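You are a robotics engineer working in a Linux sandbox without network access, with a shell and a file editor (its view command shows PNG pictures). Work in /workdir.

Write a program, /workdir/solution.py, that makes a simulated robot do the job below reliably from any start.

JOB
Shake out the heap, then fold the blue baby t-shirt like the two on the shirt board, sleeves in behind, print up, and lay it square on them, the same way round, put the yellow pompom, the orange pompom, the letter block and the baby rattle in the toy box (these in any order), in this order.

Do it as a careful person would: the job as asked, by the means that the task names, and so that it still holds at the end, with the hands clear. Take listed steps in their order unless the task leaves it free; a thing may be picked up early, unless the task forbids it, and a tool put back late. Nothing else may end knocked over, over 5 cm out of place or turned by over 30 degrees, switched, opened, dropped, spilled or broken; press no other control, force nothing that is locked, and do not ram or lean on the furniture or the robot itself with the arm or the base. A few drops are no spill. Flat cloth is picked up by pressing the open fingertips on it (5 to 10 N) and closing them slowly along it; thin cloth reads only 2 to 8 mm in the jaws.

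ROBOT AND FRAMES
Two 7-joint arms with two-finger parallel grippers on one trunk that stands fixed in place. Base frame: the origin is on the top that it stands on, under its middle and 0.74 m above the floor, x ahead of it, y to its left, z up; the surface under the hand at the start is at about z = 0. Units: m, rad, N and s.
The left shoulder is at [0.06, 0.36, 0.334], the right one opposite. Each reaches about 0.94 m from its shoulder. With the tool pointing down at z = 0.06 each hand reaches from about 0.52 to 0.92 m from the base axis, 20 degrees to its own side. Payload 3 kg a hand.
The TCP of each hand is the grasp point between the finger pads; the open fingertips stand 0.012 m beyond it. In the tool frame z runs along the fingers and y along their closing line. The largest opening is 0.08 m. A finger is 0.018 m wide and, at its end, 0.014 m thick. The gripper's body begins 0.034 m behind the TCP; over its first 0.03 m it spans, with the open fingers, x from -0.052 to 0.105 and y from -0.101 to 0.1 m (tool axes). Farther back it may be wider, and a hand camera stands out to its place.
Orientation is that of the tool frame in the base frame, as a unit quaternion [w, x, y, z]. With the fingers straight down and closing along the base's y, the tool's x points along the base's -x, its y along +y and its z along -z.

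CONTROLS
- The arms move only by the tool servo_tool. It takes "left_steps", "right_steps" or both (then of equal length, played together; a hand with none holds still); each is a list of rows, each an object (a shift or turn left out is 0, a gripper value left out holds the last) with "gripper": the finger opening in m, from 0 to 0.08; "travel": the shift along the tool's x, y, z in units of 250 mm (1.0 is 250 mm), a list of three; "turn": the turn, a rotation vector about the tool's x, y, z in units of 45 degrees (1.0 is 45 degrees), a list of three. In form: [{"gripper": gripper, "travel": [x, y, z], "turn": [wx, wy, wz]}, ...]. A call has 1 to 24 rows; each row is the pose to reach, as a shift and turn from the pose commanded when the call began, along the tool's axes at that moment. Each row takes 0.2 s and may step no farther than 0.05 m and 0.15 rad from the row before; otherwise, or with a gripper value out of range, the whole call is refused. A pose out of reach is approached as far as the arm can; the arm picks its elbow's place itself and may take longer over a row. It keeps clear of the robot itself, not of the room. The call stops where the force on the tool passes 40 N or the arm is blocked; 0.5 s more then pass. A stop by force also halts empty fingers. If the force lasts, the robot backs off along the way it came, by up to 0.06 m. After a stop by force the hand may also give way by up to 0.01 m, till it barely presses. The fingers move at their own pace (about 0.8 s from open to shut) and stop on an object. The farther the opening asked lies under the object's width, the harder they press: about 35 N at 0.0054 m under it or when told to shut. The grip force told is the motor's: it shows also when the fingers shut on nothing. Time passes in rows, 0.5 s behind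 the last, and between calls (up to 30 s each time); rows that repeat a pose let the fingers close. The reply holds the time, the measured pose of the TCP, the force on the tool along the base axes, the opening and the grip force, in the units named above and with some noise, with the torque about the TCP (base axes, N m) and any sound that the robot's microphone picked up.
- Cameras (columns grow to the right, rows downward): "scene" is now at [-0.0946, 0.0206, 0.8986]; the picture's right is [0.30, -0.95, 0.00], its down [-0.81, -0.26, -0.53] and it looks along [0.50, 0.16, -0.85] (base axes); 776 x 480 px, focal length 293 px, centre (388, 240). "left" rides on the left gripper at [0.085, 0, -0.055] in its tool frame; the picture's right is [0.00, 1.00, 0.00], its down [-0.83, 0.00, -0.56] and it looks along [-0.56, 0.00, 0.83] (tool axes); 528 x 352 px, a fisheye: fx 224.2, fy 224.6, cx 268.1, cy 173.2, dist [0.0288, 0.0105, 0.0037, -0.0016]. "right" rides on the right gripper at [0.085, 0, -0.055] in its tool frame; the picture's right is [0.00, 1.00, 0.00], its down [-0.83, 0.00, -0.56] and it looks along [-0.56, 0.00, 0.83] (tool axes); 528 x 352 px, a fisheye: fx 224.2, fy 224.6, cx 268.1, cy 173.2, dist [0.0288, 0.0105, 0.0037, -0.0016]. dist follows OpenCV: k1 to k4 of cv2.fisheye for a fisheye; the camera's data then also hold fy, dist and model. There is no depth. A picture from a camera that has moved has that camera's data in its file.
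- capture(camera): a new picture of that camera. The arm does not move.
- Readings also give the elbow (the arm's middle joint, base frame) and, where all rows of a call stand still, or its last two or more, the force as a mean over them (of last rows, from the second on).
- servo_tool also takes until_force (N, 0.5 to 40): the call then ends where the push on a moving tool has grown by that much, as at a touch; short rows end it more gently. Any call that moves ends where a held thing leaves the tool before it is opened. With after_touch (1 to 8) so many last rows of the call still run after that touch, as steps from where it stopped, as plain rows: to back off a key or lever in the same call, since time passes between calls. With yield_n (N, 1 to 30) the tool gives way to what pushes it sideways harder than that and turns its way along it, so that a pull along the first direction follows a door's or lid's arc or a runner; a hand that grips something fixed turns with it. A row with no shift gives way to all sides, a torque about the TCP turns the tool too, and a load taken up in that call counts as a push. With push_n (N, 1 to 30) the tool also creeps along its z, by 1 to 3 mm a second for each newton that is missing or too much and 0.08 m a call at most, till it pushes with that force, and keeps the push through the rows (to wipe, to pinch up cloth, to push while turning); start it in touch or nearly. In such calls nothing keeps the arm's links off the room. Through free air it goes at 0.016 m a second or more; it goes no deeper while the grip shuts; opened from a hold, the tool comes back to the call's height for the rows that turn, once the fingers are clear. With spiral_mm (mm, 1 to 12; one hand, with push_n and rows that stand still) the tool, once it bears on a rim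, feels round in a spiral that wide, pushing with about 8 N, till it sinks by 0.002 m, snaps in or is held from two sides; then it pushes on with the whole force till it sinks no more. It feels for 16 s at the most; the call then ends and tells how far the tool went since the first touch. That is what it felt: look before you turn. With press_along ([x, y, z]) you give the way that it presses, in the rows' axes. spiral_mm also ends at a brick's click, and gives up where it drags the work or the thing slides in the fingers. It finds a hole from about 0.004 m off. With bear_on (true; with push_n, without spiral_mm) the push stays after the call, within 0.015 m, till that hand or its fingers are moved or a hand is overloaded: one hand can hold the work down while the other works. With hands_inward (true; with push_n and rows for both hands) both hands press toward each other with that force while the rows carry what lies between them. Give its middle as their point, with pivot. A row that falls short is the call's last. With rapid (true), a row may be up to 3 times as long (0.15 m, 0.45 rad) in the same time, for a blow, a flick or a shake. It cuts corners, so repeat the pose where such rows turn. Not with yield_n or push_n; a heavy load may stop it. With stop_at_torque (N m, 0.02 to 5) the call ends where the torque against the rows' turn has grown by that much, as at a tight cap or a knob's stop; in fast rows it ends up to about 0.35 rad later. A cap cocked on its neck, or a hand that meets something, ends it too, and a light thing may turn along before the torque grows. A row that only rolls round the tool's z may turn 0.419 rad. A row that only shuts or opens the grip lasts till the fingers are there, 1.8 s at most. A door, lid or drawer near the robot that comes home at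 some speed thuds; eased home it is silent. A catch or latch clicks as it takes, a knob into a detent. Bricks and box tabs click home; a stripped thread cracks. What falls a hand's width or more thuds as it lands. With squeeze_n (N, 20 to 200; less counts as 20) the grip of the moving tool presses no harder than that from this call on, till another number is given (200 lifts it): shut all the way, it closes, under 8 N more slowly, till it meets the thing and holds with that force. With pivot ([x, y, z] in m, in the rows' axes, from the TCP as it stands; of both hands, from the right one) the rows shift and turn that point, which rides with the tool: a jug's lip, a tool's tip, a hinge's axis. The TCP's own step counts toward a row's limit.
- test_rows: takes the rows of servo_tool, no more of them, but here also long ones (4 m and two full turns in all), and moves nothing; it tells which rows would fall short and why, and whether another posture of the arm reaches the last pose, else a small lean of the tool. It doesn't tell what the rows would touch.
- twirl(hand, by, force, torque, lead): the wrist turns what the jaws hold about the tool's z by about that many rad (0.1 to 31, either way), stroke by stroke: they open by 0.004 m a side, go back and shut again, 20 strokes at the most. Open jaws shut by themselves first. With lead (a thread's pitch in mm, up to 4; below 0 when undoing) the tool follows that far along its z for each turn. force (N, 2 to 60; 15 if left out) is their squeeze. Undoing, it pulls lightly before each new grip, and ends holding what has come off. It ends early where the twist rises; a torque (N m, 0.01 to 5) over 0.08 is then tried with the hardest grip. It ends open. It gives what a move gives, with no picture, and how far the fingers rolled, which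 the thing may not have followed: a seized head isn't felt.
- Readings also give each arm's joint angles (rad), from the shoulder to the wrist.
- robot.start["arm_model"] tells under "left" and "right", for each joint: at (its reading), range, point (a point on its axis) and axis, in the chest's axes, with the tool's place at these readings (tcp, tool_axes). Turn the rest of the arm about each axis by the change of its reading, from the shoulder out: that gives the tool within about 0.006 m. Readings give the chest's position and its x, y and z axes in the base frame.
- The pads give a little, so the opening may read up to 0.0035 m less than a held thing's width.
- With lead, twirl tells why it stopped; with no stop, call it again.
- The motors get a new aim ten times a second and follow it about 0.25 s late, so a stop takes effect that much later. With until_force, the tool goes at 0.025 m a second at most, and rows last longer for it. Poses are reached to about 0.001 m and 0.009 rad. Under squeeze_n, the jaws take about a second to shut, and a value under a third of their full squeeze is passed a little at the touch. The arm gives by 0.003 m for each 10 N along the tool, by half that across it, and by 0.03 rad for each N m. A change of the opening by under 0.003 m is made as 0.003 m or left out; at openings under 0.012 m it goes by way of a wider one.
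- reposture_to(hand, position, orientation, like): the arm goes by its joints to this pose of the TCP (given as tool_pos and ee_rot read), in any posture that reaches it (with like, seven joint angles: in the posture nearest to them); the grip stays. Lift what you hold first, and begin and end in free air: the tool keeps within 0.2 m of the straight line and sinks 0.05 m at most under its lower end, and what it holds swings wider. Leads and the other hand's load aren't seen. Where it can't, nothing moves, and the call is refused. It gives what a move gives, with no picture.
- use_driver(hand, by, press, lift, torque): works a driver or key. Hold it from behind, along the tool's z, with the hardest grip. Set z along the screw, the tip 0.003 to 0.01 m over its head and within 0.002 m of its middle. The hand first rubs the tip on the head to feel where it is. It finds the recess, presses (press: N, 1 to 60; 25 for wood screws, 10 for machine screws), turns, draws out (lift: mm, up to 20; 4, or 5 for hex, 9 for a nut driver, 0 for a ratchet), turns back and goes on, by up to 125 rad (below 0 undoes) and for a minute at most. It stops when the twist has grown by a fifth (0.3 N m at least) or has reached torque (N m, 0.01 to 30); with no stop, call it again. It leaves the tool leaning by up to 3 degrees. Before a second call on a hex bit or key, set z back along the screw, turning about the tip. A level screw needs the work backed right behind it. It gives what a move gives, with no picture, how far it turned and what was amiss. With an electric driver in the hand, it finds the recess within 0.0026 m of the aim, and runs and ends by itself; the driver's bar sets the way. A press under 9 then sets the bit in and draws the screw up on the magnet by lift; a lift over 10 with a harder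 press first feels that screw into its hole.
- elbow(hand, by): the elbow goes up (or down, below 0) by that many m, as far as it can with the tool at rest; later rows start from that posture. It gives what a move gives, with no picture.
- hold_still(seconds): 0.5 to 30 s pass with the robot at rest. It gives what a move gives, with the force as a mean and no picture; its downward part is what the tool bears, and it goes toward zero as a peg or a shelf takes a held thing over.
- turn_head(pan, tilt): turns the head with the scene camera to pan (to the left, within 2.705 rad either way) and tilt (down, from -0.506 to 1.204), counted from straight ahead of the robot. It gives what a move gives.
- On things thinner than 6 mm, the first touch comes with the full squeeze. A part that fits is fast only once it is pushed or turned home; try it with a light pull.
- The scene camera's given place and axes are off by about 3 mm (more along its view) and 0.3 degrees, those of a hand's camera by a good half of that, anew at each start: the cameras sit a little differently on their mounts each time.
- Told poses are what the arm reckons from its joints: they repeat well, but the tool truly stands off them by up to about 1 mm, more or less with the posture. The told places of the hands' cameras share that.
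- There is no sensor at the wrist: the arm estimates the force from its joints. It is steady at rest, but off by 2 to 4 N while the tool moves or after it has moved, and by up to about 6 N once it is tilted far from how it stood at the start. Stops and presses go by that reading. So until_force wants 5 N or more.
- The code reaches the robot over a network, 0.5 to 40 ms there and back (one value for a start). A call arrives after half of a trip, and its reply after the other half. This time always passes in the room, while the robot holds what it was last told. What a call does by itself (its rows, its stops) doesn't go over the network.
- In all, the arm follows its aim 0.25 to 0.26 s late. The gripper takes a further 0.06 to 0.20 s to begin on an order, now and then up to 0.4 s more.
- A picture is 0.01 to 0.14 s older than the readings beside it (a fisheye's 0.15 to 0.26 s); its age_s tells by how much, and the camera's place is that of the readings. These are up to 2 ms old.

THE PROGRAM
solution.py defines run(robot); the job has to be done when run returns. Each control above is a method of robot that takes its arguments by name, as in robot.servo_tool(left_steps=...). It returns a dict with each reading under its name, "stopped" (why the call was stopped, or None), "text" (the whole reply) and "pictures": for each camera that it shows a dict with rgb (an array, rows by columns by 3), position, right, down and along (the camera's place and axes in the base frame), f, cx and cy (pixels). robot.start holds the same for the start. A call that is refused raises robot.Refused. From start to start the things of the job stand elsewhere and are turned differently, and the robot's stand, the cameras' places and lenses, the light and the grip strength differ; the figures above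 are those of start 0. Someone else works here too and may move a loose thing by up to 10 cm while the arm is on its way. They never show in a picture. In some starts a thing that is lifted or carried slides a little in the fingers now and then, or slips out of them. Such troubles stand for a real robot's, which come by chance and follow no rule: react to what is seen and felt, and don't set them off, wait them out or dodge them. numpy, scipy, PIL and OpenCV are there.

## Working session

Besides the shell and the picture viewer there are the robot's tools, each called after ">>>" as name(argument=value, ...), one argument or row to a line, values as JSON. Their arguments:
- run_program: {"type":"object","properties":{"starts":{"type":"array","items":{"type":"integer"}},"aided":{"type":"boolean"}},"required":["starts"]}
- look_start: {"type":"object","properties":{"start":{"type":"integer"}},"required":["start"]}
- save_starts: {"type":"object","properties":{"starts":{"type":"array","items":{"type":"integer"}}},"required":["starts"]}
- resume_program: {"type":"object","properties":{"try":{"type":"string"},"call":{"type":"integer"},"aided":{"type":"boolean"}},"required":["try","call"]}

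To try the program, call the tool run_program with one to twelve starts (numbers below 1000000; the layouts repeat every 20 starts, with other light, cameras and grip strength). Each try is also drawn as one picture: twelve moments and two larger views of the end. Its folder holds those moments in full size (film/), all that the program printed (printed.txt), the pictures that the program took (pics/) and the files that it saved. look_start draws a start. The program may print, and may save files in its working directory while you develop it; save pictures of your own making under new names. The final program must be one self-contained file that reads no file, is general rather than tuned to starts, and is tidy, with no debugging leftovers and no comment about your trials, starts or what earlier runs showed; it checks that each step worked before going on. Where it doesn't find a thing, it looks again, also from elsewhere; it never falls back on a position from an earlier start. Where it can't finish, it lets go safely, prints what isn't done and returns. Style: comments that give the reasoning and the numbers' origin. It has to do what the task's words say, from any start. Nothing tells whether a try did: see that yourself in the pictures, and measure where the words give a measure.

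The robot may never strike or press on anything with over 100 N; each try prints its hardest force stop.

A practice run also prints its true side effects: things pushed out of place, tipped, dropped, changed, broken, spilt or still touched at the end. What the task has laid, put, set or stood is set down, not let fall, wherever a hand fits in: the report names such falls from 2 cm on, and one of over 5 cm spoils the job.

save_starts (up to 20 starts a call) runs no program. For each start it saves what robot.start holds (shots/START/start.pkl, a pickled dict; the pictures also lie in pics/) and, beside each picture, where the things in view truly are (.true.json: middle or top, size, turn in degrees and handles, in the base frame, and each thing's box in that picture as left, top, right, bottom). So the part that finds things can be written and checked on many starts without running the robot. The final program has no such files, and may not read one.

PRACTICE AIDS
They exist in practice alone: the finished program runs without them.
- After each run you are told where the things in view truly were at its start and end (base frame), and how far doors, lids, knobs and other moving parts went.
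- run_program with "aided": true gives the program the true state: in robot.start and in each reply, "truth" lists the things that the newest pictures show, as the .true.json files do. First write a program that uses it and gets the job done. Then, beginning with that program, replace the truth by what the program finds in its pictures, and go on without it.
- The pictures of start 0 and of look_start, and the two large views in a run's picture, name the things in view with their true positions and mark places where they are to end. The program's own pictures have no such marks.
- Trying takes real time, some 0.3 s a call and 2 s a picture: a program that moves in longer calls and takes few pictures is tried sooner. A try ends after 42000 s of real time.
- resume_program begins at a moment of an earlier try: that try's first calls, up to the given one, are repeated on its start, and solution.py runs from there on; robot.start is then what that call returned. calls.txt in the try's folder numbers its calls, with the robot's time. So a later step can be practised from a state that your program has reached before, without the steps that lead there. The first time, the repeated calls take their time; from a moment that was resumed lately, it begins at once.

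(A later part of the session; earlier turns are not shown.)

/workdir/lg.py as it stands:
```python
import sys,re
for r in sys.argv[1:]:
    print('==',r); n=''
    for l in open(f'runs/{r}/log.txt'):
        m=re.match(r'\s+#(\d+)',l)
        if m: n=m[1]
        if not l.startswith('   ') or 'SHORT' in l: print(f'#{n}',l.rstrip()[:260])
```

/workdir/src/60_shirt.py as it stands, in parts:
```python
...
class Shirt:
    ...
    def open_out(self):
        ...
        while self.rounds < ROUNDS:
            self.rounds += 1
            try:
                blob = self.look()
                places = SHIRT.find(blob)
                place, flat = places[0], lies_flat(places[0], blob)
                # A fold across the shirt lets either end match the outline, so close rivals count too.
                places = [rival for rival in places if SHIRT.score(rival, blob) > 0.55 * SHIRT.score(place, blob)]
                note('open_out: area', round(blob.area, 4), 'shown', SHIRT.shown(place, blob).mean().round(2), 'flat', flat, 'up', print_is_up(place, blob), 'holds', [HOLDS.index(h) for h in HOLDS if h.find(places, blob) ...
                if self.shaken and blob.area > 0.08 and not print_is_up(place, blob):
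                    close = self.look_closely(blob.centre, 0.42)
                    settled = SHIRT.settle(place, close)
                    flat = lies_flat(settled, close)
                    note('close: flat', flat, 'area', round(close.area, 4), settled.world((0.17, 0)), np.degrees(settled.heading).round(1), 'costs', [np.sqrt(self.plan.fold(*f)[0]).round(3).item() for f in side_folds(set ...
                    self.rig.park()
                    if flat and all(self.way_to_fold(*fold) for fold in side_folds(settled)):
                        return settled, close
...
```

```bash
cd /workdir; for s in 15 16 17 19; do python3 lg.py 045_start$s | grep -v "SHORT\|push\|board \[\|fold leans\|side .* edges\|upper\|bring costs\|dock cost" | cut -c1-150 | sed 's/open_out: //'; done
```

```text
== 045_start15
#11 slide to [ 0.43  -0.544] -0.0
#28 area 0.0214 shown 0.15 flat False up False holds [] at [ 0.569 -0.034] 113.0
#65 stretch to [ 0.4   -0.129] 330.0 way -174.0 cost 0.05
#74 area 0.0614 shown 0.51 flat False up True holds [0, 3] at [ 0.389 -0.159] 184.0
#74 lay_out 0 to [ 0.42  -0.149] 30.0 cost 0.032 best 0.032 crossing [ 4. 30.]
#92 area 0.093 shown 0.78 flat True up False holds [0, 1, 2, 3] at [ 0.424 -0.143] 31.0
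#94 close: flat True area 0.0909 [ 0.422 -0.142] 31.2 costs [0.0, 0.003, 0.0, 0.003]
#137 strip [ 0.417 -0.146] 32.2 sides [0.334 0.164] fill 0.99
#155 bundle [ 0.325 -0.206] 211.2 sides [0.177 0.175] fill 0.96 duck [-0.031  0.005] 602 grips [ 0.046  0.07   0.047 -0.062]
#155 slide cloth to [ 0.391 -0.184] 291.0 goal [ 0.44  -0.169] -10.0
#161 bundle [ 0.389 -0.183] 290.2 sides [0.177 0.177] fill 0.96 duck [-0.031  0.006] 613 grips [ 0.046  0.069  0.046 -0.063]
#161 slide cloth to [ 0.44  -0.169] 350.0 goal [ 0.44  -0.169] -10.0
#167 bundle [ 0.44  -0.168] 348.3 sides [0.177 0.177] fill 0.95 duck [-0.03   0.005] 625 grips [ 0.046  0.069  0.049 -0.063]
#167 slide to [ 0.39 -0.45] 10.0
#183 bundle [ 0.441 -0.169] 348.1 sides [0.178 0.177] fill 0.95 duck [-0.03   0.005] 631 grips [ 0.046  0.069  0.047 -0.063]
#186 hop to [ 0.393 -0.447] 10.0 leans [0.32, 0.12, 0.24, 0.32] costs [0.016 0.014]
#202 bundle [ 0.375 -0.418] 288.9 sides [0.23  0.189] fill 0.75 duck [ 0.005 -0.006] 280 grips [ 0.075  0.066  0.079 -0.063]
#204 over [ 0.02   0.008 -0.008  0.056] turn -81.3
#204 SETBACK the shirt is not folded neatly
#227 slide to [ 0.4   -0.544] 0.0
#238 area 0.0334 shown 0.26 flat False up False holds [0, 1] at [ 0.462 -0.136] 86.0
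#275 stretch to [ 0.54  -0.179] 230.0 way 14.0 cost 0.051
#284 area 0.0519 shown 0.35 flat False up False holds [3] at [ 0.595 -0.171] 64.0
#284 lay_out 3 to [ 0.48  -0.149] 210.0 cost 0.051 best 0.051 crossing [-16. -40.]
#301 area 0.0732 shown 0.32 flat False up True holds [1, 3] at [ 0.473 -0.193] 72.0
#310 lay_out 1 to [ 0.42  -0.169] 210.0 cost 0.033 best 0.033 crossing [72. 30.]
#318 SETBACK the cloth is not in the jaws
#324 area 0.0699 shown 0.34 flat False up True holds [1, 3] at [ 0.463 -0.205] 78.0
#352 stretch to [ 0.36  -0.199] 0.0 way -144.0 cost 0.054
#361 area 0.0586 shown 0.22 flat False up False holds [0, 1] at [ 0.384 -0.228] 78.0
#361 lay_out 0 to [ 0.42  -0.149] 30.0 cost 0.032 best 0.032 crossing [35. 30.]
#380 area 0.0569 shown 0.24 flat False up False holds [0] at [ 0.402 -0.192] 294.0
#380 lay_out 0 to [ 0.42  -0.149] 30.0 cost 0.07 best 0.07 crossing [24. 30.]
#397 area 0.0572 shown 0.27 flat False up False holds [0] at [ 0.434 -0.176] 29.0
#407 lay_out 0 to [ 0.44  -0.149] 60.0 cost 0.079 best 0.07 crossing [29. 60.]
#419 SETBACK the hands did not get where they were sent: None
#427 PRINT Not done with the shirt: the shirt could not be laid out flat.
#431 slide to [ 0.428 -0.44 ] -25.0
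#513 END
== 045_start16
#11 slide to [ 0.4   -0.569] -0.0
#28 area 0.0204 shown 0.13 flat False up False holds [] at [ 0.375 -0.1  ] 259.0
#65 stretch to [ 0.4   -0.204] 330.0 way -174.0 cost 0.05
#75 area 0.0658 shown 0.52 flat False up True holds [1, 3] at [ 0.391 -0.227] 48.0
#84 lay_out 1 to [ 0.42  -0.194] 210.0 cost 0.018 best 0.018 crossing [48. 30.]
#100 area 0.0862 shown 0.59 flat False up False holds [0, 1, 3] at [ 0.428 -0.211] 214.0
#102 close: flat False area 0.0871 [ 0.427 -0.211] 213.4 costs [0.0, 0.0, 0.0, 0.0]
#104 lay_out 0 to [ 0.48  -0.184] 210.0 cost 0.031 best 0.031 crossing [34. 30.]
#123 area 0.085 shown 0.62 flat True up False holds [0, 1, 2] at [ 0.457 -0.184] 210.0
#125 close: flat True area 0.0862 [ 0.456 -0.186] 209.2 costs [0.0, 0.0, 0.0, 0.0]
#150 SETBACK the cloth is not in the jaws
#167 strip [ 0.461 -0.186] 209.7 sides [0.33  0.147] fill 0.94
#177 SETBACK the cloth is not in the jaws
#182 strip [ 0.47  -0.185] 209.7 sides [0.32  0.153] fill 0.92
#192 SETBACK the cloth is not in the jaws
#198 strip [ 0.477 -0.18 ] 209.4 sides [0.317 0.156] fill 0.91
#208 SETBACK the cloth is not in the jaws
#213 strip [ 0.477 -0.179] 209.4 sides [0.327 0.158] fill 0.88
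#213 SETBACK the shirt did not fold across
#219 slide to [ 0.4   -0.569] -0.0
#224 area 0.0445 shown 0.31 flat False up False holds [3] at [ 0.439 -0.113] 199.0
#224 lay_out 3 to [ 0.48  -0.174] 140.0 cost 0.057 best 0.057 crossing [-60.  30.]
#242 area 0.0692 shown 0.39 flat False up False holds [2, 3] at [ 0.546 -0.13 ] 306.0
#242 lay_out 2 to [ 0.48  -0.174] 140.0 cost 0.053 best 0.053 crossing [12. 30.]
#262 area 0.0861 shown 0.57 flat False up True holds [1, 2] at [ 0.455 -0.148] 276.0
#266 lay_out 1 to [ 0.42  -0.194] 210.0 cost 0.048 best 0.048 crossing [-84.  30.]
#271 SETBACK the hands did not get where they were sent: stopped in row 2 (left hand): the arm was blocked (arm near the other arm); the commanded pos
#278 area 0.0861 shown 0.57 flat False up True holds [1, 2, 3] at [ 0.456 -0.148] 276.0
#278 lay_out 3 to [ 0.38  -0.124] 330.0 cost 0.052 best 0.052 crossing [-15.  40.]
#299 area 0.0781 shown 0.43 flat False up True holds [1, 2, 3] at [ 0.343 -0.125] 334.0
#302 lay_out 1 to [ 0.42  -0.194] 210.0 cost 0.015 best 0.015 crossing [-26.  30.]
#318 area 0.0879 shown 0.65 flat True up False holds [0, 1, 2, 3] at [ 0.426 -0.185] 205.0
#320 close: flat True area 0.0899 [ 0.425 -0.185] 204.6 costs [0.003, 0.0, 0.0, 0.0]
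#362 strip [ 0.431 -0.186] 203.9 sides [0.334 0.14 ] fill 0.98
#379 bundle [ 0.53  -0.141] 23.3 sides [0.176 0.155] fill 0.95 duck [-0.031  0.004] 714 grips [ 0.046  0.058  0.046 -0.055]
#379 slide cloth to [ 0.5   -0.114] 20.0 goal [ 0.5   -0.114] 20.0
#385 bundle [ 0.502 -0.119] 20.6 sides [0.175 0.156] fill 0.95 duck [-0.029  0.004] 714 grips [ 0.047  0.059  0.047 -0.056]
#385 slide to [ 0.43 -0.36] 0.0
#401 bundle [ 0.501 -0.115] 20.3 sides [0.176 0.157] fill 0.95 duck [-0.029  0.003] 721 grips [ 0.048  0.059  0.047 -0.055]
#403 hop to [ 0.432 -0.361] 0.0 leans [0.32, 0.32, 0.32, 0.32] costs [0.014 0.014]
#419 bundle [ 0.406 -0.344] 66.4 sides [0.164 0.232] fill 0.71 duck [0.002 0.002] 368 grips [ 0.045  0.079  0.041 -0.053]
#421 over [ 0.033 -0.014 -0.008  0.05 ] turn 66.2
#421 SETBACK the shirt is not folded neatly
#444 slide to [ 0.431 -0.569] 0.0
#452 PRINT Not done with the shirt: the shirt could not be laid out flat.
#456 slide to [ 0.349 -0.426] -27.0
#544 END
== 045_start17
#11 slide to [ 0.44  -0.615] -0.0
#28 area 0.0249 shown 0.18 flat False up False holds [] at [ 0.529 -0.11 ] 178.0
#65 stretch to [ 0.4  -0.23] 330.0 way -174.0 cost 0.05
#75 area 0.0593 shown 0.5 flat False up True holds [1, 3] at [ 0.375 -0.226] 41.0
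#84 lay_out 1 to [ 0.42 -0.23] 210.0 cost 0.018 best 0.018 crossing [41. 30.]
#100 area 0.0891 shown 0.7 flat True up False holds [0, 1, 2, 3] at [ 0.431 -0.231] 215.0
#102 close: flat False area 0.0889 [ 0.438 -0.234] 215.5 costs [0.0, 0.0, 0.0, 0.0]
#115 lay_out 0 to [ 0.48 -0.26] 200.0 cost 0.032 best 0.032 crossing [35. 20.]
#132 area 0.0876 shown 0.71 flat True up False holds [0, 1] at [ 0.455 -0.263] 199.0
#134 close: flat True area 0.0879 [ 0.461 -0.266] 199.2 costs [0.024, 0.0, 0.0, 0.0]
#164 strip [ 0.467 -0.269] 197.9 sides [0.329 0.157] fill 0.95
#181 bundle [ 0.572 -0.233] 19.1 sides [0.173 0.153] fill 0.99 duck [-0.026  0.007] 711 grips [ 0.045  0.062  0.048 -0.065]
#181 slide cloth to [ 0.49 -0.13] 10.0 goal [ 0.49 -0.13] 10.0
#187 bundle [ 0.489 -0.132] 10.2 sides [0.173 0.155] fill 0.99 duck [-0.025  0.007] 699 grips [ 0.047  0.064  0.047 -0.066]
#187 slide to [ 0.43 -0.37] 10.0
#197 bundle [ 0.489 -0.131] 10.5 sides [0.173 0.154] fill 0.98 duck [-0.025  0.007] 699 grips [ 0.047  0.064  0.046 -0.066]
#199 hop to [ 0.429 -0.383] 7.0 leans [0.12, 0.32, 0.32, 0.24] costs [0.015 0.013]
#215 bundle [ 0.409 -0.364] 78.8 sides [0.172 0.223] fill 0.77 duck [-0.018  0.01 ] 668 grips [ 0.053  0.075  0.04  -0.057]
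#217 over [ 0.029 -0.009 -0.007  0.042] turn 73.0
#217 SETBACK the shirt is not folded neatly
#241 slide to [ 0.425 -0.615] 0.0
#258 area 0.0271 shown 0.25 flat False up False holds [0] at [ 0.319 -0.02 ] 256.0
#295 stretch to [ 0.56 -0.28] 210.0 way -6.0 cost 0.051
#304 area 0.051 shown 0.35 flat False up False holds [0, 2] at [ 0.642 -0.282] 49.0
#304 lay_out 0 to [ 0.48 -0.26] 200.0 cost 0.036 best 0.036 crossing [-12.  20.]
#322 area 0.0505 shown 0.27 flat False up False holds [0] at [ 0.511 -0.27 ] 284.0
#322 lay_out 0 to [ 0.48 -0.26] 200.0 cost 0.069 best 0.069 crossing [17. 20.]
#339 area 0.0503 shown 0.34 flat False up False holds [3] at [ 0.631 -0.227] 291.0
#339 lay_out 3 to [ 0.48 -0.16] 210.0 cost 0.051 best 0.051 crossing [  1. -40.]
#357 area 0.0818 shown 0.49 flat False up False holds [1, 2, 3] at [ 0.442 -0.167] 68.0
#359 close: flat False area 0.0822 [ 0.449 -0.172] 68.1 costs [0.0, 0.011, 0.0, 0.0]
#370 lay_out 2 to [ 0.5  -0.21] 130.0 cost 0.059 best 0.059 crossing [ 0. 20.]
#388 area 0.0809 shown 0.42 flat False up True holds [0, 1, 2, 3] at [ 0.487 -0.207] 130.0
#395 lay_out 1 to [ 0.5  -0.25] 30.0 cost 0.022 best 0.022 crossing [-50.  30.]
#411 PRINT Not done with the shirt: the shirt could not be laid out flat.
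#414 slide to [ 0.449 -0.431] -14.0
#539 END
== 045_start19
#11 slide to [ 0.438 -0.586] 0.0
#28 area 0.0212 shown 0.15 flat False up False holds [] at [ 0.567 -0.137] 112.0
#65 stretch to [ 0.4   -0.211] 330.0 way -174.0 cost 0.05
#75 area 0.0711 shown 0.53 flat False up True holds [0, 3] at [ 0.391 -0.255] 179.0
#75 lay_out 0 to [ 0.42  -0.192] 30.0 cost 0.032 best 0.032 crossing [-1. 30.]
#93 area 0.0886 shown 0.69 flat True up False holds [0, 1, 3] at [ 0.42  -0.176] 36.0
#95 close: flat True area 0.086 [ 0.424 -0.173] 33.6 costs [0.023, 0.005, 0.0, 0.0]
#125 strip [ 0.418 -0.175] 33.1 sides [0.33  0.167] fill 0.98
#125 slide cloth to [ 0.44  -0.181] 30.0 goal [ 0.44  -0.181] 30.0
#131 strip [ 0.437 -0.179] 30.9 sides [0.329 0.168] fill 0.97
#149 bundle [ 0.348 -0.228] 207.9 sides [0.169 0.179] fill 0.95 duck [-0.033  0.012] 516 grips [ 0.041  0.068  0.031 -0.064]
#149 slide cloth to [ 0.406 -0.19 ] 288.0 goal [ 0.45  -0.161] -10.0
#155 bundle [ 0.406 -0.192] 285.4 sides [0.171 0.18 ] fill 0.95 duck [-0.033  0.014] 528 grips [ 0.042  0.067  0.029 -0.065]
#155 slide cloth to [ 0.45  -0.151] 350.0 goal [ 0.45  -0.151] -10.0
#161 bundle [ 0.452 -0.151] 349.0 sides [0.171 0.18 ] fill 0.95 duck [-0.033  0.014] 551 grips [ 0.044  0.067  0.03  -0.065]
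#161 slide to [ 0.41 -0.44] 0.0
#177 bundle [ 0.453 -0.152] 348.5 sides [0.171 0.18 ] fill 0.95 duck [-0.034  0.014] 551 grips [ 0.042  0.067  0.03  -0.065]
#180 hop to [ 0.411 -0.442] 0.0 leans [0.32, 0.24, 0.32, 0.24] costs [0.013 0.013]
#196 bundle [ 0.416 -0.445] 361.8 sides [0.181 0.177] fill 0.94 duck [-0.027  0.012] 640 grips [ 0.055  0.077  0.043 -0.052]
#202 SETBACK the pile of folded shirts was not found
#225 slide to [ 0.411 -0.586] 0.0
#236 area 0.0341 shown 0.22 flat False up True holds [] at [ 0.401 -0.008] 246.0
#273 stretch to [ 0.38  -0.171] 340.0 way -164.0 cost 0.051
#282 area 0.0591 shown 0.45 flat False up False holds [1] at [ 0.335 -0.173] 343.0
#282 lay_out 1 to [ 0.48  -0.212] 30.0 cost 0.016 best 0.016 crossing [-17.  30.]
#300 area 0.0902 shown 0.74 flat True up False holds [0, 1, 2, 3] at [ 0.467 -0.201] 31.0
#302 close: flat False area 0.0875 [ 0.466 -0.194] 29.8 costs [0.0, 0.003, 0.0, 0.0]
#322 lay_out 0 to [ 0.42  -0.192] 30.0 cost 0.032 best 0.032 crossing [31. 30.]
#338 area 0.0863 shown 0.72 flat True up False holds [0, 1] at [ 0.418 -0.187] 28.0
#340 close: flat True area 0.0842 [ 0.418 -0.183] 29.3 costs [0.009, 0.005, 0.0, 0.003]
#370 strip [ 0.41 -0.18] 29.2 sides [0.328 0.157] fill 0.95
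#396 bundle [ 0.323 -0.226] 210.8 sides [0.172 0.164] fill 0.95 duck [-0.04   0.011] 575 grips [ 0.041  0.065  0.03  -0.067]
#396 slide cloth to [ 0.396 -0.183] 291.0 goal [ 0.45  -0.151] -10.0
#402 bundle [ 0.395 -0.184] 290.3 sides [0.172 0.167] fill 0.93 duck [-0.037  0.012] 613 grips [ 0.042  0.065  0.03  -0.067]
#402 slide cloth to [ 0.45  -0.151] 350.0 goal [ 0.45  -0.151] -10.0
#408 bundle [ 0.452 -0.151] 350.1 sides [0.172 0.169] fill 0.91 duck [-0.037  0.013] 608 grips [ 0.043  0.064  0.03  -0.068]
#408 slide to [ 0.39 -0.44] 0.0
#424 bundle [ 0.452 -0.15 ] 349.1 sides [0.173 0.168] fill 0.92 duck [-0.037  0.012] 614 grips [ 0.042  0.065  0.03  -0.067]
#427 hop to [ 0.389 -0.445] -2.0 leans [0.32, 0.24, 0.32, 0.24] costs [0.013 0.013]
#443 bundle [ 0.382 -0.447] 356.8 sides [0.174 0.165] fill 0.92 duck [-0.039  0.011] 592 grips [ 0.04   0.063  0.031 -0.069]
#445 over [ 0.004  0.006 -0.008 -0.004] turn -0.2
#448 slide to [ 0.441 -0.498] 35.0
#568 END
```

```bash
cd /workdir; wc -l src/*.py; cat src/10_head.py src/40_rig.py
```

```text
    93 src/10_head.py
   183 src/20_vision.py
    96 src/30_things.py
   237 src/40_rig.py
    91 src/50_desk.py
   149 src/52_board.py
   269 src/55_model.py
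   347 src/60_shirt.py
   197 src/62_fold.py
    95 src/65_stack.py
   204 src/70_toys.py
    51 src/80_main.py
  2012 total
"""Shake out a baby t-shirt, fold it like those on the shirt board, lay it on them, and box the toys.

All seeing is done in top views: a picture is projected onto a level plane, things are cut out by
colour, and their known outlines are matched to the cut-outs. Lengths are in m, angles in rad.
"""
import contextlib
import functools
import itertools
import re

import cv2
import numpy as np
from scipy.spatial import cKDTree
from scipy.spatial.transform import Rotation

HANDS = ('left', 'right')
SHOULDER = {'left': np.array([0.06, 0.36]), 'right': np.array([0.06, -0.36])}


class Setback(Exception):
    """A step did not work; the caller looks again and tries anew."""


class GiveUp(Exception):
    """A part of the job cannot be done."""


def report(setback):
    print(f'Trying again: {setback}.')


# ---------------------------------------------------------------- plane geometry

def unit(angle):
    return np.stack([np.cos(angle), np.sin(angle)], -1)


def bearing(v):
    return np.arctan2(v[..., 1], v[..., 0])


def wrap(angle, period=2 * np.pi):
    return (angle + period / 2) % period - period / 2


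def length(v):
    return np.linalg.norm(v, axis=-1)


def turned(points, angle):
    points = np.asarray(points, float)
    c, s = np.cos(angle), np.sin(angle)
    return np.stack([c * points[..., 0] - s * points[..., 1], s * points[..., 0] + c * points[..., 1]], -1)


def rectangle(along, across):
    return np.array([(-1, -1), (1, -1), (1, 1), (-1, 1)]) * (along / 2, across / 2)


def lattice(xs, ys):
    return np.stack(np.meshgrid(xs, ys), -1).reshape(-1, 2)


def edge_points(polygon, step=0.005):
    """Evenly spaced points round a polygon, with their outward normals."""
    polygon = np.asarray(polygon, float)
    if cv2.contourArea(polygon.astype(np.float32), oriented=True) < 0:
        polygon = polygon[::-1]
    ring = np.vstack([polygon, polygon[:1]])
    run = np.r_[0, np.cumsum(length(np.diff(ring, axis=0)))]
    at = np.arange(0, run[-1], step)
    points = np.stack([np.interp(at, run, ring[:, k]) for k in (0, 1)], 1)
    way = np.roll(points, -2, 0) - np.roll(points, 2, 0)
    return points, turned(way, -np.pi / 2) / np.maximum(length(way), 1e-9)[:, None]


def beyond(polygon, points):
    """How far each point lies outside a polygon (below 0: inside)."""
    ring = np.asarray(polygon, np.float32)
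    return -np.array([cv2.pointPolygonTest(ring, (float(x), float(y)), True) for x, y in points])


class Place:
    """Where a flat thing lies: the origin of its own frame and the bearing of its first axis."""

    def __init__(self, at, heading):
        self.at, self.heading = np.array(at, float), heading

    def world(self, own):
        return self.at + turned(own, self.heading)

    def own(self, world):
        return turned(np.asarray(world) - self.at, -self.heading)


# ---------------------------------------------------------------- moving

STRAIGHT_DOWN = np.diag([-1.0, 1.0, -1.0])
FINGERTIP = 0.012       # the fingertips stand this far beyond the TCP
WRIST = 0.22            # and the wrist this far behind it
WRIST_RANGE = 2.3       # the last joint turns 2.9 either way, but near its ends the elbow swings out


class Pose:
    """A hand pointing down: TCP, the bearing toward which its camera looks, and the lean of its top.

    The jaws close across that bearing. `grip` None keeps the opening.
    """

    def __init__(self, at, z, facing, grip=None, lean=(0, 0)):
        self.at, self.z, self.facing = np.array(at, float), float(z), float(facing)
        self.grip, self.lean = grip, np.array(lean, float)

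    def but(self, **changes):
        return Pose(**{**vars(self), **changes})

    def raised(self, z):
        """The pose backed off along the fingers to height z."""
        return self.but(at=self.at + self.lean * (z - self.z), z=z)

    def axes(self):
        tip = Rotation.from_rotvec([-self.lean[1], self.lean[0], 0]) * Rotation.from_rotvec([0, 0, self.facing])
        return tip.as_matrix() @ STRAIGHT_DOWN


# At rest the hands are out of the scene camera's view of the middle of the desk, with the elbows up.
PARKED = {'left': Pose((0.38, 0.36), 0.3, -0.8, 0.04), 'right': Pose((0.42, -0.52), 0.3, 0.4, 0.04)}
RESTING = {'left': [0, -0.7, 0, 2.8, 0, 1.0, -0.8], 'right': [-0.4, -0.45, 0, 2.6, 0, 1.0, -0.8]}
RESTING_ELBOW = {'left': np.array([-0.08, 0.36, 0.63]), 'right': np.array([0, -0.335, 0.655])}


def wrist_middle(hand, at):
    """The facing at which the last joint stands in the middle of its useful range."""
    return bearing(at - SHOULDER[hand]) + (-0.4 if hand == 'left' else 0.4)


def wrist_turn(hand, pose):
    return wrap(pose.facing - wrist_middle(hand, pose.at))


def facing_for(hand, at, closing, like=None):
    """Of the two facings that close the jaws along a bearing, the one nearer to `like` or to mid-range."""
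    middle = wrist_middle(hand, at)
    like = middle if like is None else like
    options = [f for f in (closing - np.pi / 2, closing + np.pi / 2) if abs(wrap(f - middle)) < WRIST_RANGE]
    return min(options, key=lambda f: abs(wrap(f - like)))


def lack(gap, wanted):
    """The cost of a gap that is too small; costs are squared lengths."""
    return np.maximum(wanted - gap, 0) ** 2


def strain(hand, wrist, z):
    """The cost of having a wrist over a point and its TCP at height z.

    Upper arm and forearm span 0.69, the wrist stands 0.1 beyond them, and at z = 0.127 it is level with
    the shoulder. The gaps that it wants from both shoulders and the trunk, and their weights, are fitted
    to test_rows: at a cost of 0.03 ** 2 half of all poses fail.
    """
    reach, farthest = length(wrist - SHOULDER[hand]), 0.1 + np.sqrt(0.69 ** 2 - (z - 0.127) ** 2)
    return (6 * lack(farthest, reach) + 0.17 * lack(reach, 0.31) + 3 * lack(reach, 0.27)
            + 0.17 * lack(length(wrist + SHOULDER[hand] * (-1, 1)), 0.26) + 0.08 * lack(length(wrist), 0.23))


def jostling(left, right):
    """The cost, fitted likewise, of each wrist's nearness to the other wrist and to the other arm."""
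    cost = 0.05 * lack(length(left - right), 0.26)
    for shoulder, wrist, other in ((SHOULDER['left'], left, right), (SHOULDER['right'], right, left)):
        arm, other = wrist - shoulder, other - shoulder
        nearest = arm * np.clip((arm * other).sum(-1) / length(arm) ** 2, 0, 1)[..., None]
        cost = cost + 0.03 * lack(length(other - nearest), 0.16)
    return cost


def between(hand, a, b, t):
    """A point on the way from a to b; it goes round the hand's shoulder instead of passing close to it."""
    a, b = a - SHOULDER[hand], b - SHOULDER[hand]
    point = a + t * (b - a)
    return SHOULDER[hand] + point * max(1, min(length(a), length(b), 0.36) / length(point))


def overhead(hand, at, z):
    """The pose in which a hand's camera looks nearly straight down on a point, from 0.08 over z."""
    out = unit(bearing(at - SHOULDER[hand]))
    return Pose(at + 0.05 * out, z, bearing(out), 0.04, 0.35 * out)


def each(poses, change):
    return {hand: change(pose) for hand, pose in poses.items()}


def thinned(poses, count):
    """At most so many of the poses, evenly picked and with the last one."""
    return [poses[round(k)] for k in np.linspace(len(poses) - 1, 0, min(count, len(poses)))[::-1]]


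class Rig:
    """The robot, commanded by lists of poses for one hand or both."""

    def __init__(self, robot):
        self.robot, self.state = robot, robot.start

    def call(self, tool, **arguments):
        try:
            reply = getattr(self.robot, tool)(**arguments)
        except self.robot.Refused as refusal:
            raise Setback(f'{tool} was refused: {refusal}') from refusal
        if 'left_tool_pos' in reply:
            self.state = reply
        return reply

    def picture(self, camera):
        return self.call('capture', camera=camera)['pictures'][camera]

    def opening(self, hand):
        return self.state[hand + '_gripper_width']

    def measured(self, hand):
        w, x, y, z = self.state[hand + '_ee_rot']
        return np.array(self.state[hand + '_tool_pos'], float), Rotation.from_quat([x, y, z, w]).as_matrix()

    def pose(self, hand):
        tcp, axes = self.measured(hand)
        top = -axes[:2, 2]
        lean = top * np.arcsin(min(length(top), 1)) / max(length(top), 1e-9)
        level = Rotation.from_rotvec([lean[1], -lean[0], 0]).as_matrix() @ axes
        return Pose(tcp[:2], tcp[2], bearing(-level[:2, 0]), lean=lean)

    def miss(self, hand, pose):
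        """How far a hand is from a pose; a turn counts by how far it moves the ends of the gripper's body."""
        tcp, axes = self.measured(hand)
        return max(length(tcp - np.r_[pose.at, pose.z]), 0.1 * Rotation.from_matrix(axes.T @ pose.axes()).magnitude())

    def paths(self, goals, step, turn):
        """Poses from where the hands are through their goals, in step with each other.

        A wrist turns through the middle of its range, never across the gap between its ends.
        """
        goals = {hand: [poses] if isinstance(poses, Pose) else poses for hand, poses in goals.items()}
        last, paths = {hand: self.pose(hand) for hand in goals}, {hand: [] for hand in goals}
        for stage in zip(*goals.values()):
            legs, count = [], 1
            for hand, b in zip(goals, stage):
                a = last[hand]
                swing = wrap(wrist_middle(hand, b.at) - wrist_middle(hand, a.at)) + wrist_turn(hand, b) - wrist_turn(hand, a)
                pace = 8 * length(np.diff([between(hand, a.at, b.at, t / 8) for t in range(9)], axis=0)).max()
                count = max(count, np.hypot(pace, b.z - a.z) / step,
                            np.hypot(swing, length(b.lean - a.lean)) / turn)
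                legs.append((hand, a, b, swing))
                last[hand] = b
            for hand, a, b, swing in legs:
                paths[hand] += [Pose(between(hand, a.at, b.at, t), a.z + t * (b.z - a.z), a.facing + t * swing, b.grip,
                                     a.lean + t * (b.lean - a.lean))
                                for t in np.linspace(0, 1, int(np.ceil(count)) + 1)[1:]]
        return paths

    def rows(self, hand, poses):
        """Poses as the servo's rows: along the tool's axes, in units of 0.25 m and 45 degrees."""
        tcp, axes = self.measured(hand)
        return [{'travel': (axes.T @ (np.r_[pose.at, pose.z] - tcp) / 0.25).tolist(),
                 'turn': (Rotation.from_matrix(axes.T @ pose.axes()).as_rotvec() / (np.pi / 4)).tolist(),
                 **({} if pose.grip is None else {'gripper': float(pose.grip)})} for pose in poses]

    def reaches(self, goals):
        """Whether the arms can come to rest in these poses, one after the other.

        Near each other they need more than one row to make way, so each pose is asked twice and the second
        answer counts. Four rows lead up to the first pose, so that the wrists turn the right way round.
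        """
        lead, rows = self.paths(each(goals, lambda poses: poses[0]), step=0.05, turn=0.2), {}
        for hand, poses in goals.items():
            poses = poses[:2] + thinned(poses[2:], 8)
            rows[hand + '_steps'] = self.rows(hand, thinned(lead[hand], 4) + [pose for pose in poses for _ in range(2)])
        last = len(rows[hand + '_steps'])
        short = ','.join(re.findall(r'fall short: row ([\d, ]+)', self.call('test_rows', **rows)['text']))
        return not set(map(int, re.findall(r'\d+', short))) & set(range(last, last - 2 * len(poses), -2))

    def play(self, paths, **options):
        """Send rows, 24 to a call; gives the reason if the robot stopped."""
        for first in range(0, len(next(iter(paths.values()))), 24):
            rows = {hand + '_steps': self.rows(hand, path[first:first + 24]) for hand, path in paths.items()}
            stopped = self.call('servo_tool', **rows, **options)['stopped']
            if stopped:
                return stopped
        return None

    def move(self, goals, step=0.04, rest=0):
        """Go through the goals. The steps stay a little under the servo's limits of 0.05 m and 0.15 rad.

        An arm that has to make way for the other falls behind and ends the call; the rest then goes slower.
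        """
        paths, delays = self.paths(goals, step, 0.125), 0
        while count := len(next(iter(paths.values()))):
            part = each(paths, lambda path: (path + path[-1:] * rest)[:24])
            stopped = self.play(part)
            misses = np.max([[self.miss(hand, pose) for pose in path] for hand, path in part.items()], 0)
            if not stopped and misses[-1] < (0.006 if delays < 2 else 0.02):
                paths = each(paths, lambda path: path[24:])
            elif delays == 4 or 'force' in (stopped or ''):
                raise Setback(f'the hands did not get where they were sent: {stopped}')
            else:
                delays += 1
                paths = self.paths(each(paths, lambda path: path[min(misses.argmin() + 1, count - 1):]), 0.018, 0.07)

    def aim_for(self, goals, **options):
        """Go as far toward the goals as the arms can, where it doesn't matter exactly how far that is."""
        with contextlib.suppress(Setback):
            self.move(goals, **options)

    def park(self, hands=HANDS):
        """Bring empty hands to their rest, by the joints where an arm has wound itself up."""
        goals = {hand: [self.pose(hand).raised(max(self.pose(hand).z, 0.12)), PARKED[hand]] for hand in hands}
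        if self.reaches(goals):
            self.play(self.paths(goals, 0.04, 0.14))
        for hand in [*hands, *hands]:
            rest = PARKED[hand]
            if length(self.pose(hand).at - rest.at) > 0.02 or length(self.state[hand + '_elbow'] - RESTING_ELBOW[hand]) > 0.13:
                x, y, z, w = Rotation.from_matrix(rest.axes()).as_quat()
                if self.pose(hand).z < 0.2:
                    self.aim_for({hand: self.pose(hand).raised(0.2).but(grip=rest.grip)})
                with contextlib.suppress(Setback):
                    self.call('reposture_to', hand=hand, position=[*rest.at, rest.z], orientation=[w, x, y, z], like=RESTING[hand])

    def feel_down(self, goals):
        """Lower the hands to their goals or to the first touch; 6 N is just over the reading's error."""
        return bool(self.play(self.paths(goals, 0.01, 0.1), until_force=6))

    def grip(self, openings, **options):
        self.call('servo_tool', **{hand + '_steps': [{'gripper': float(v)}] for hand, v in openings.items()}, **options)
```

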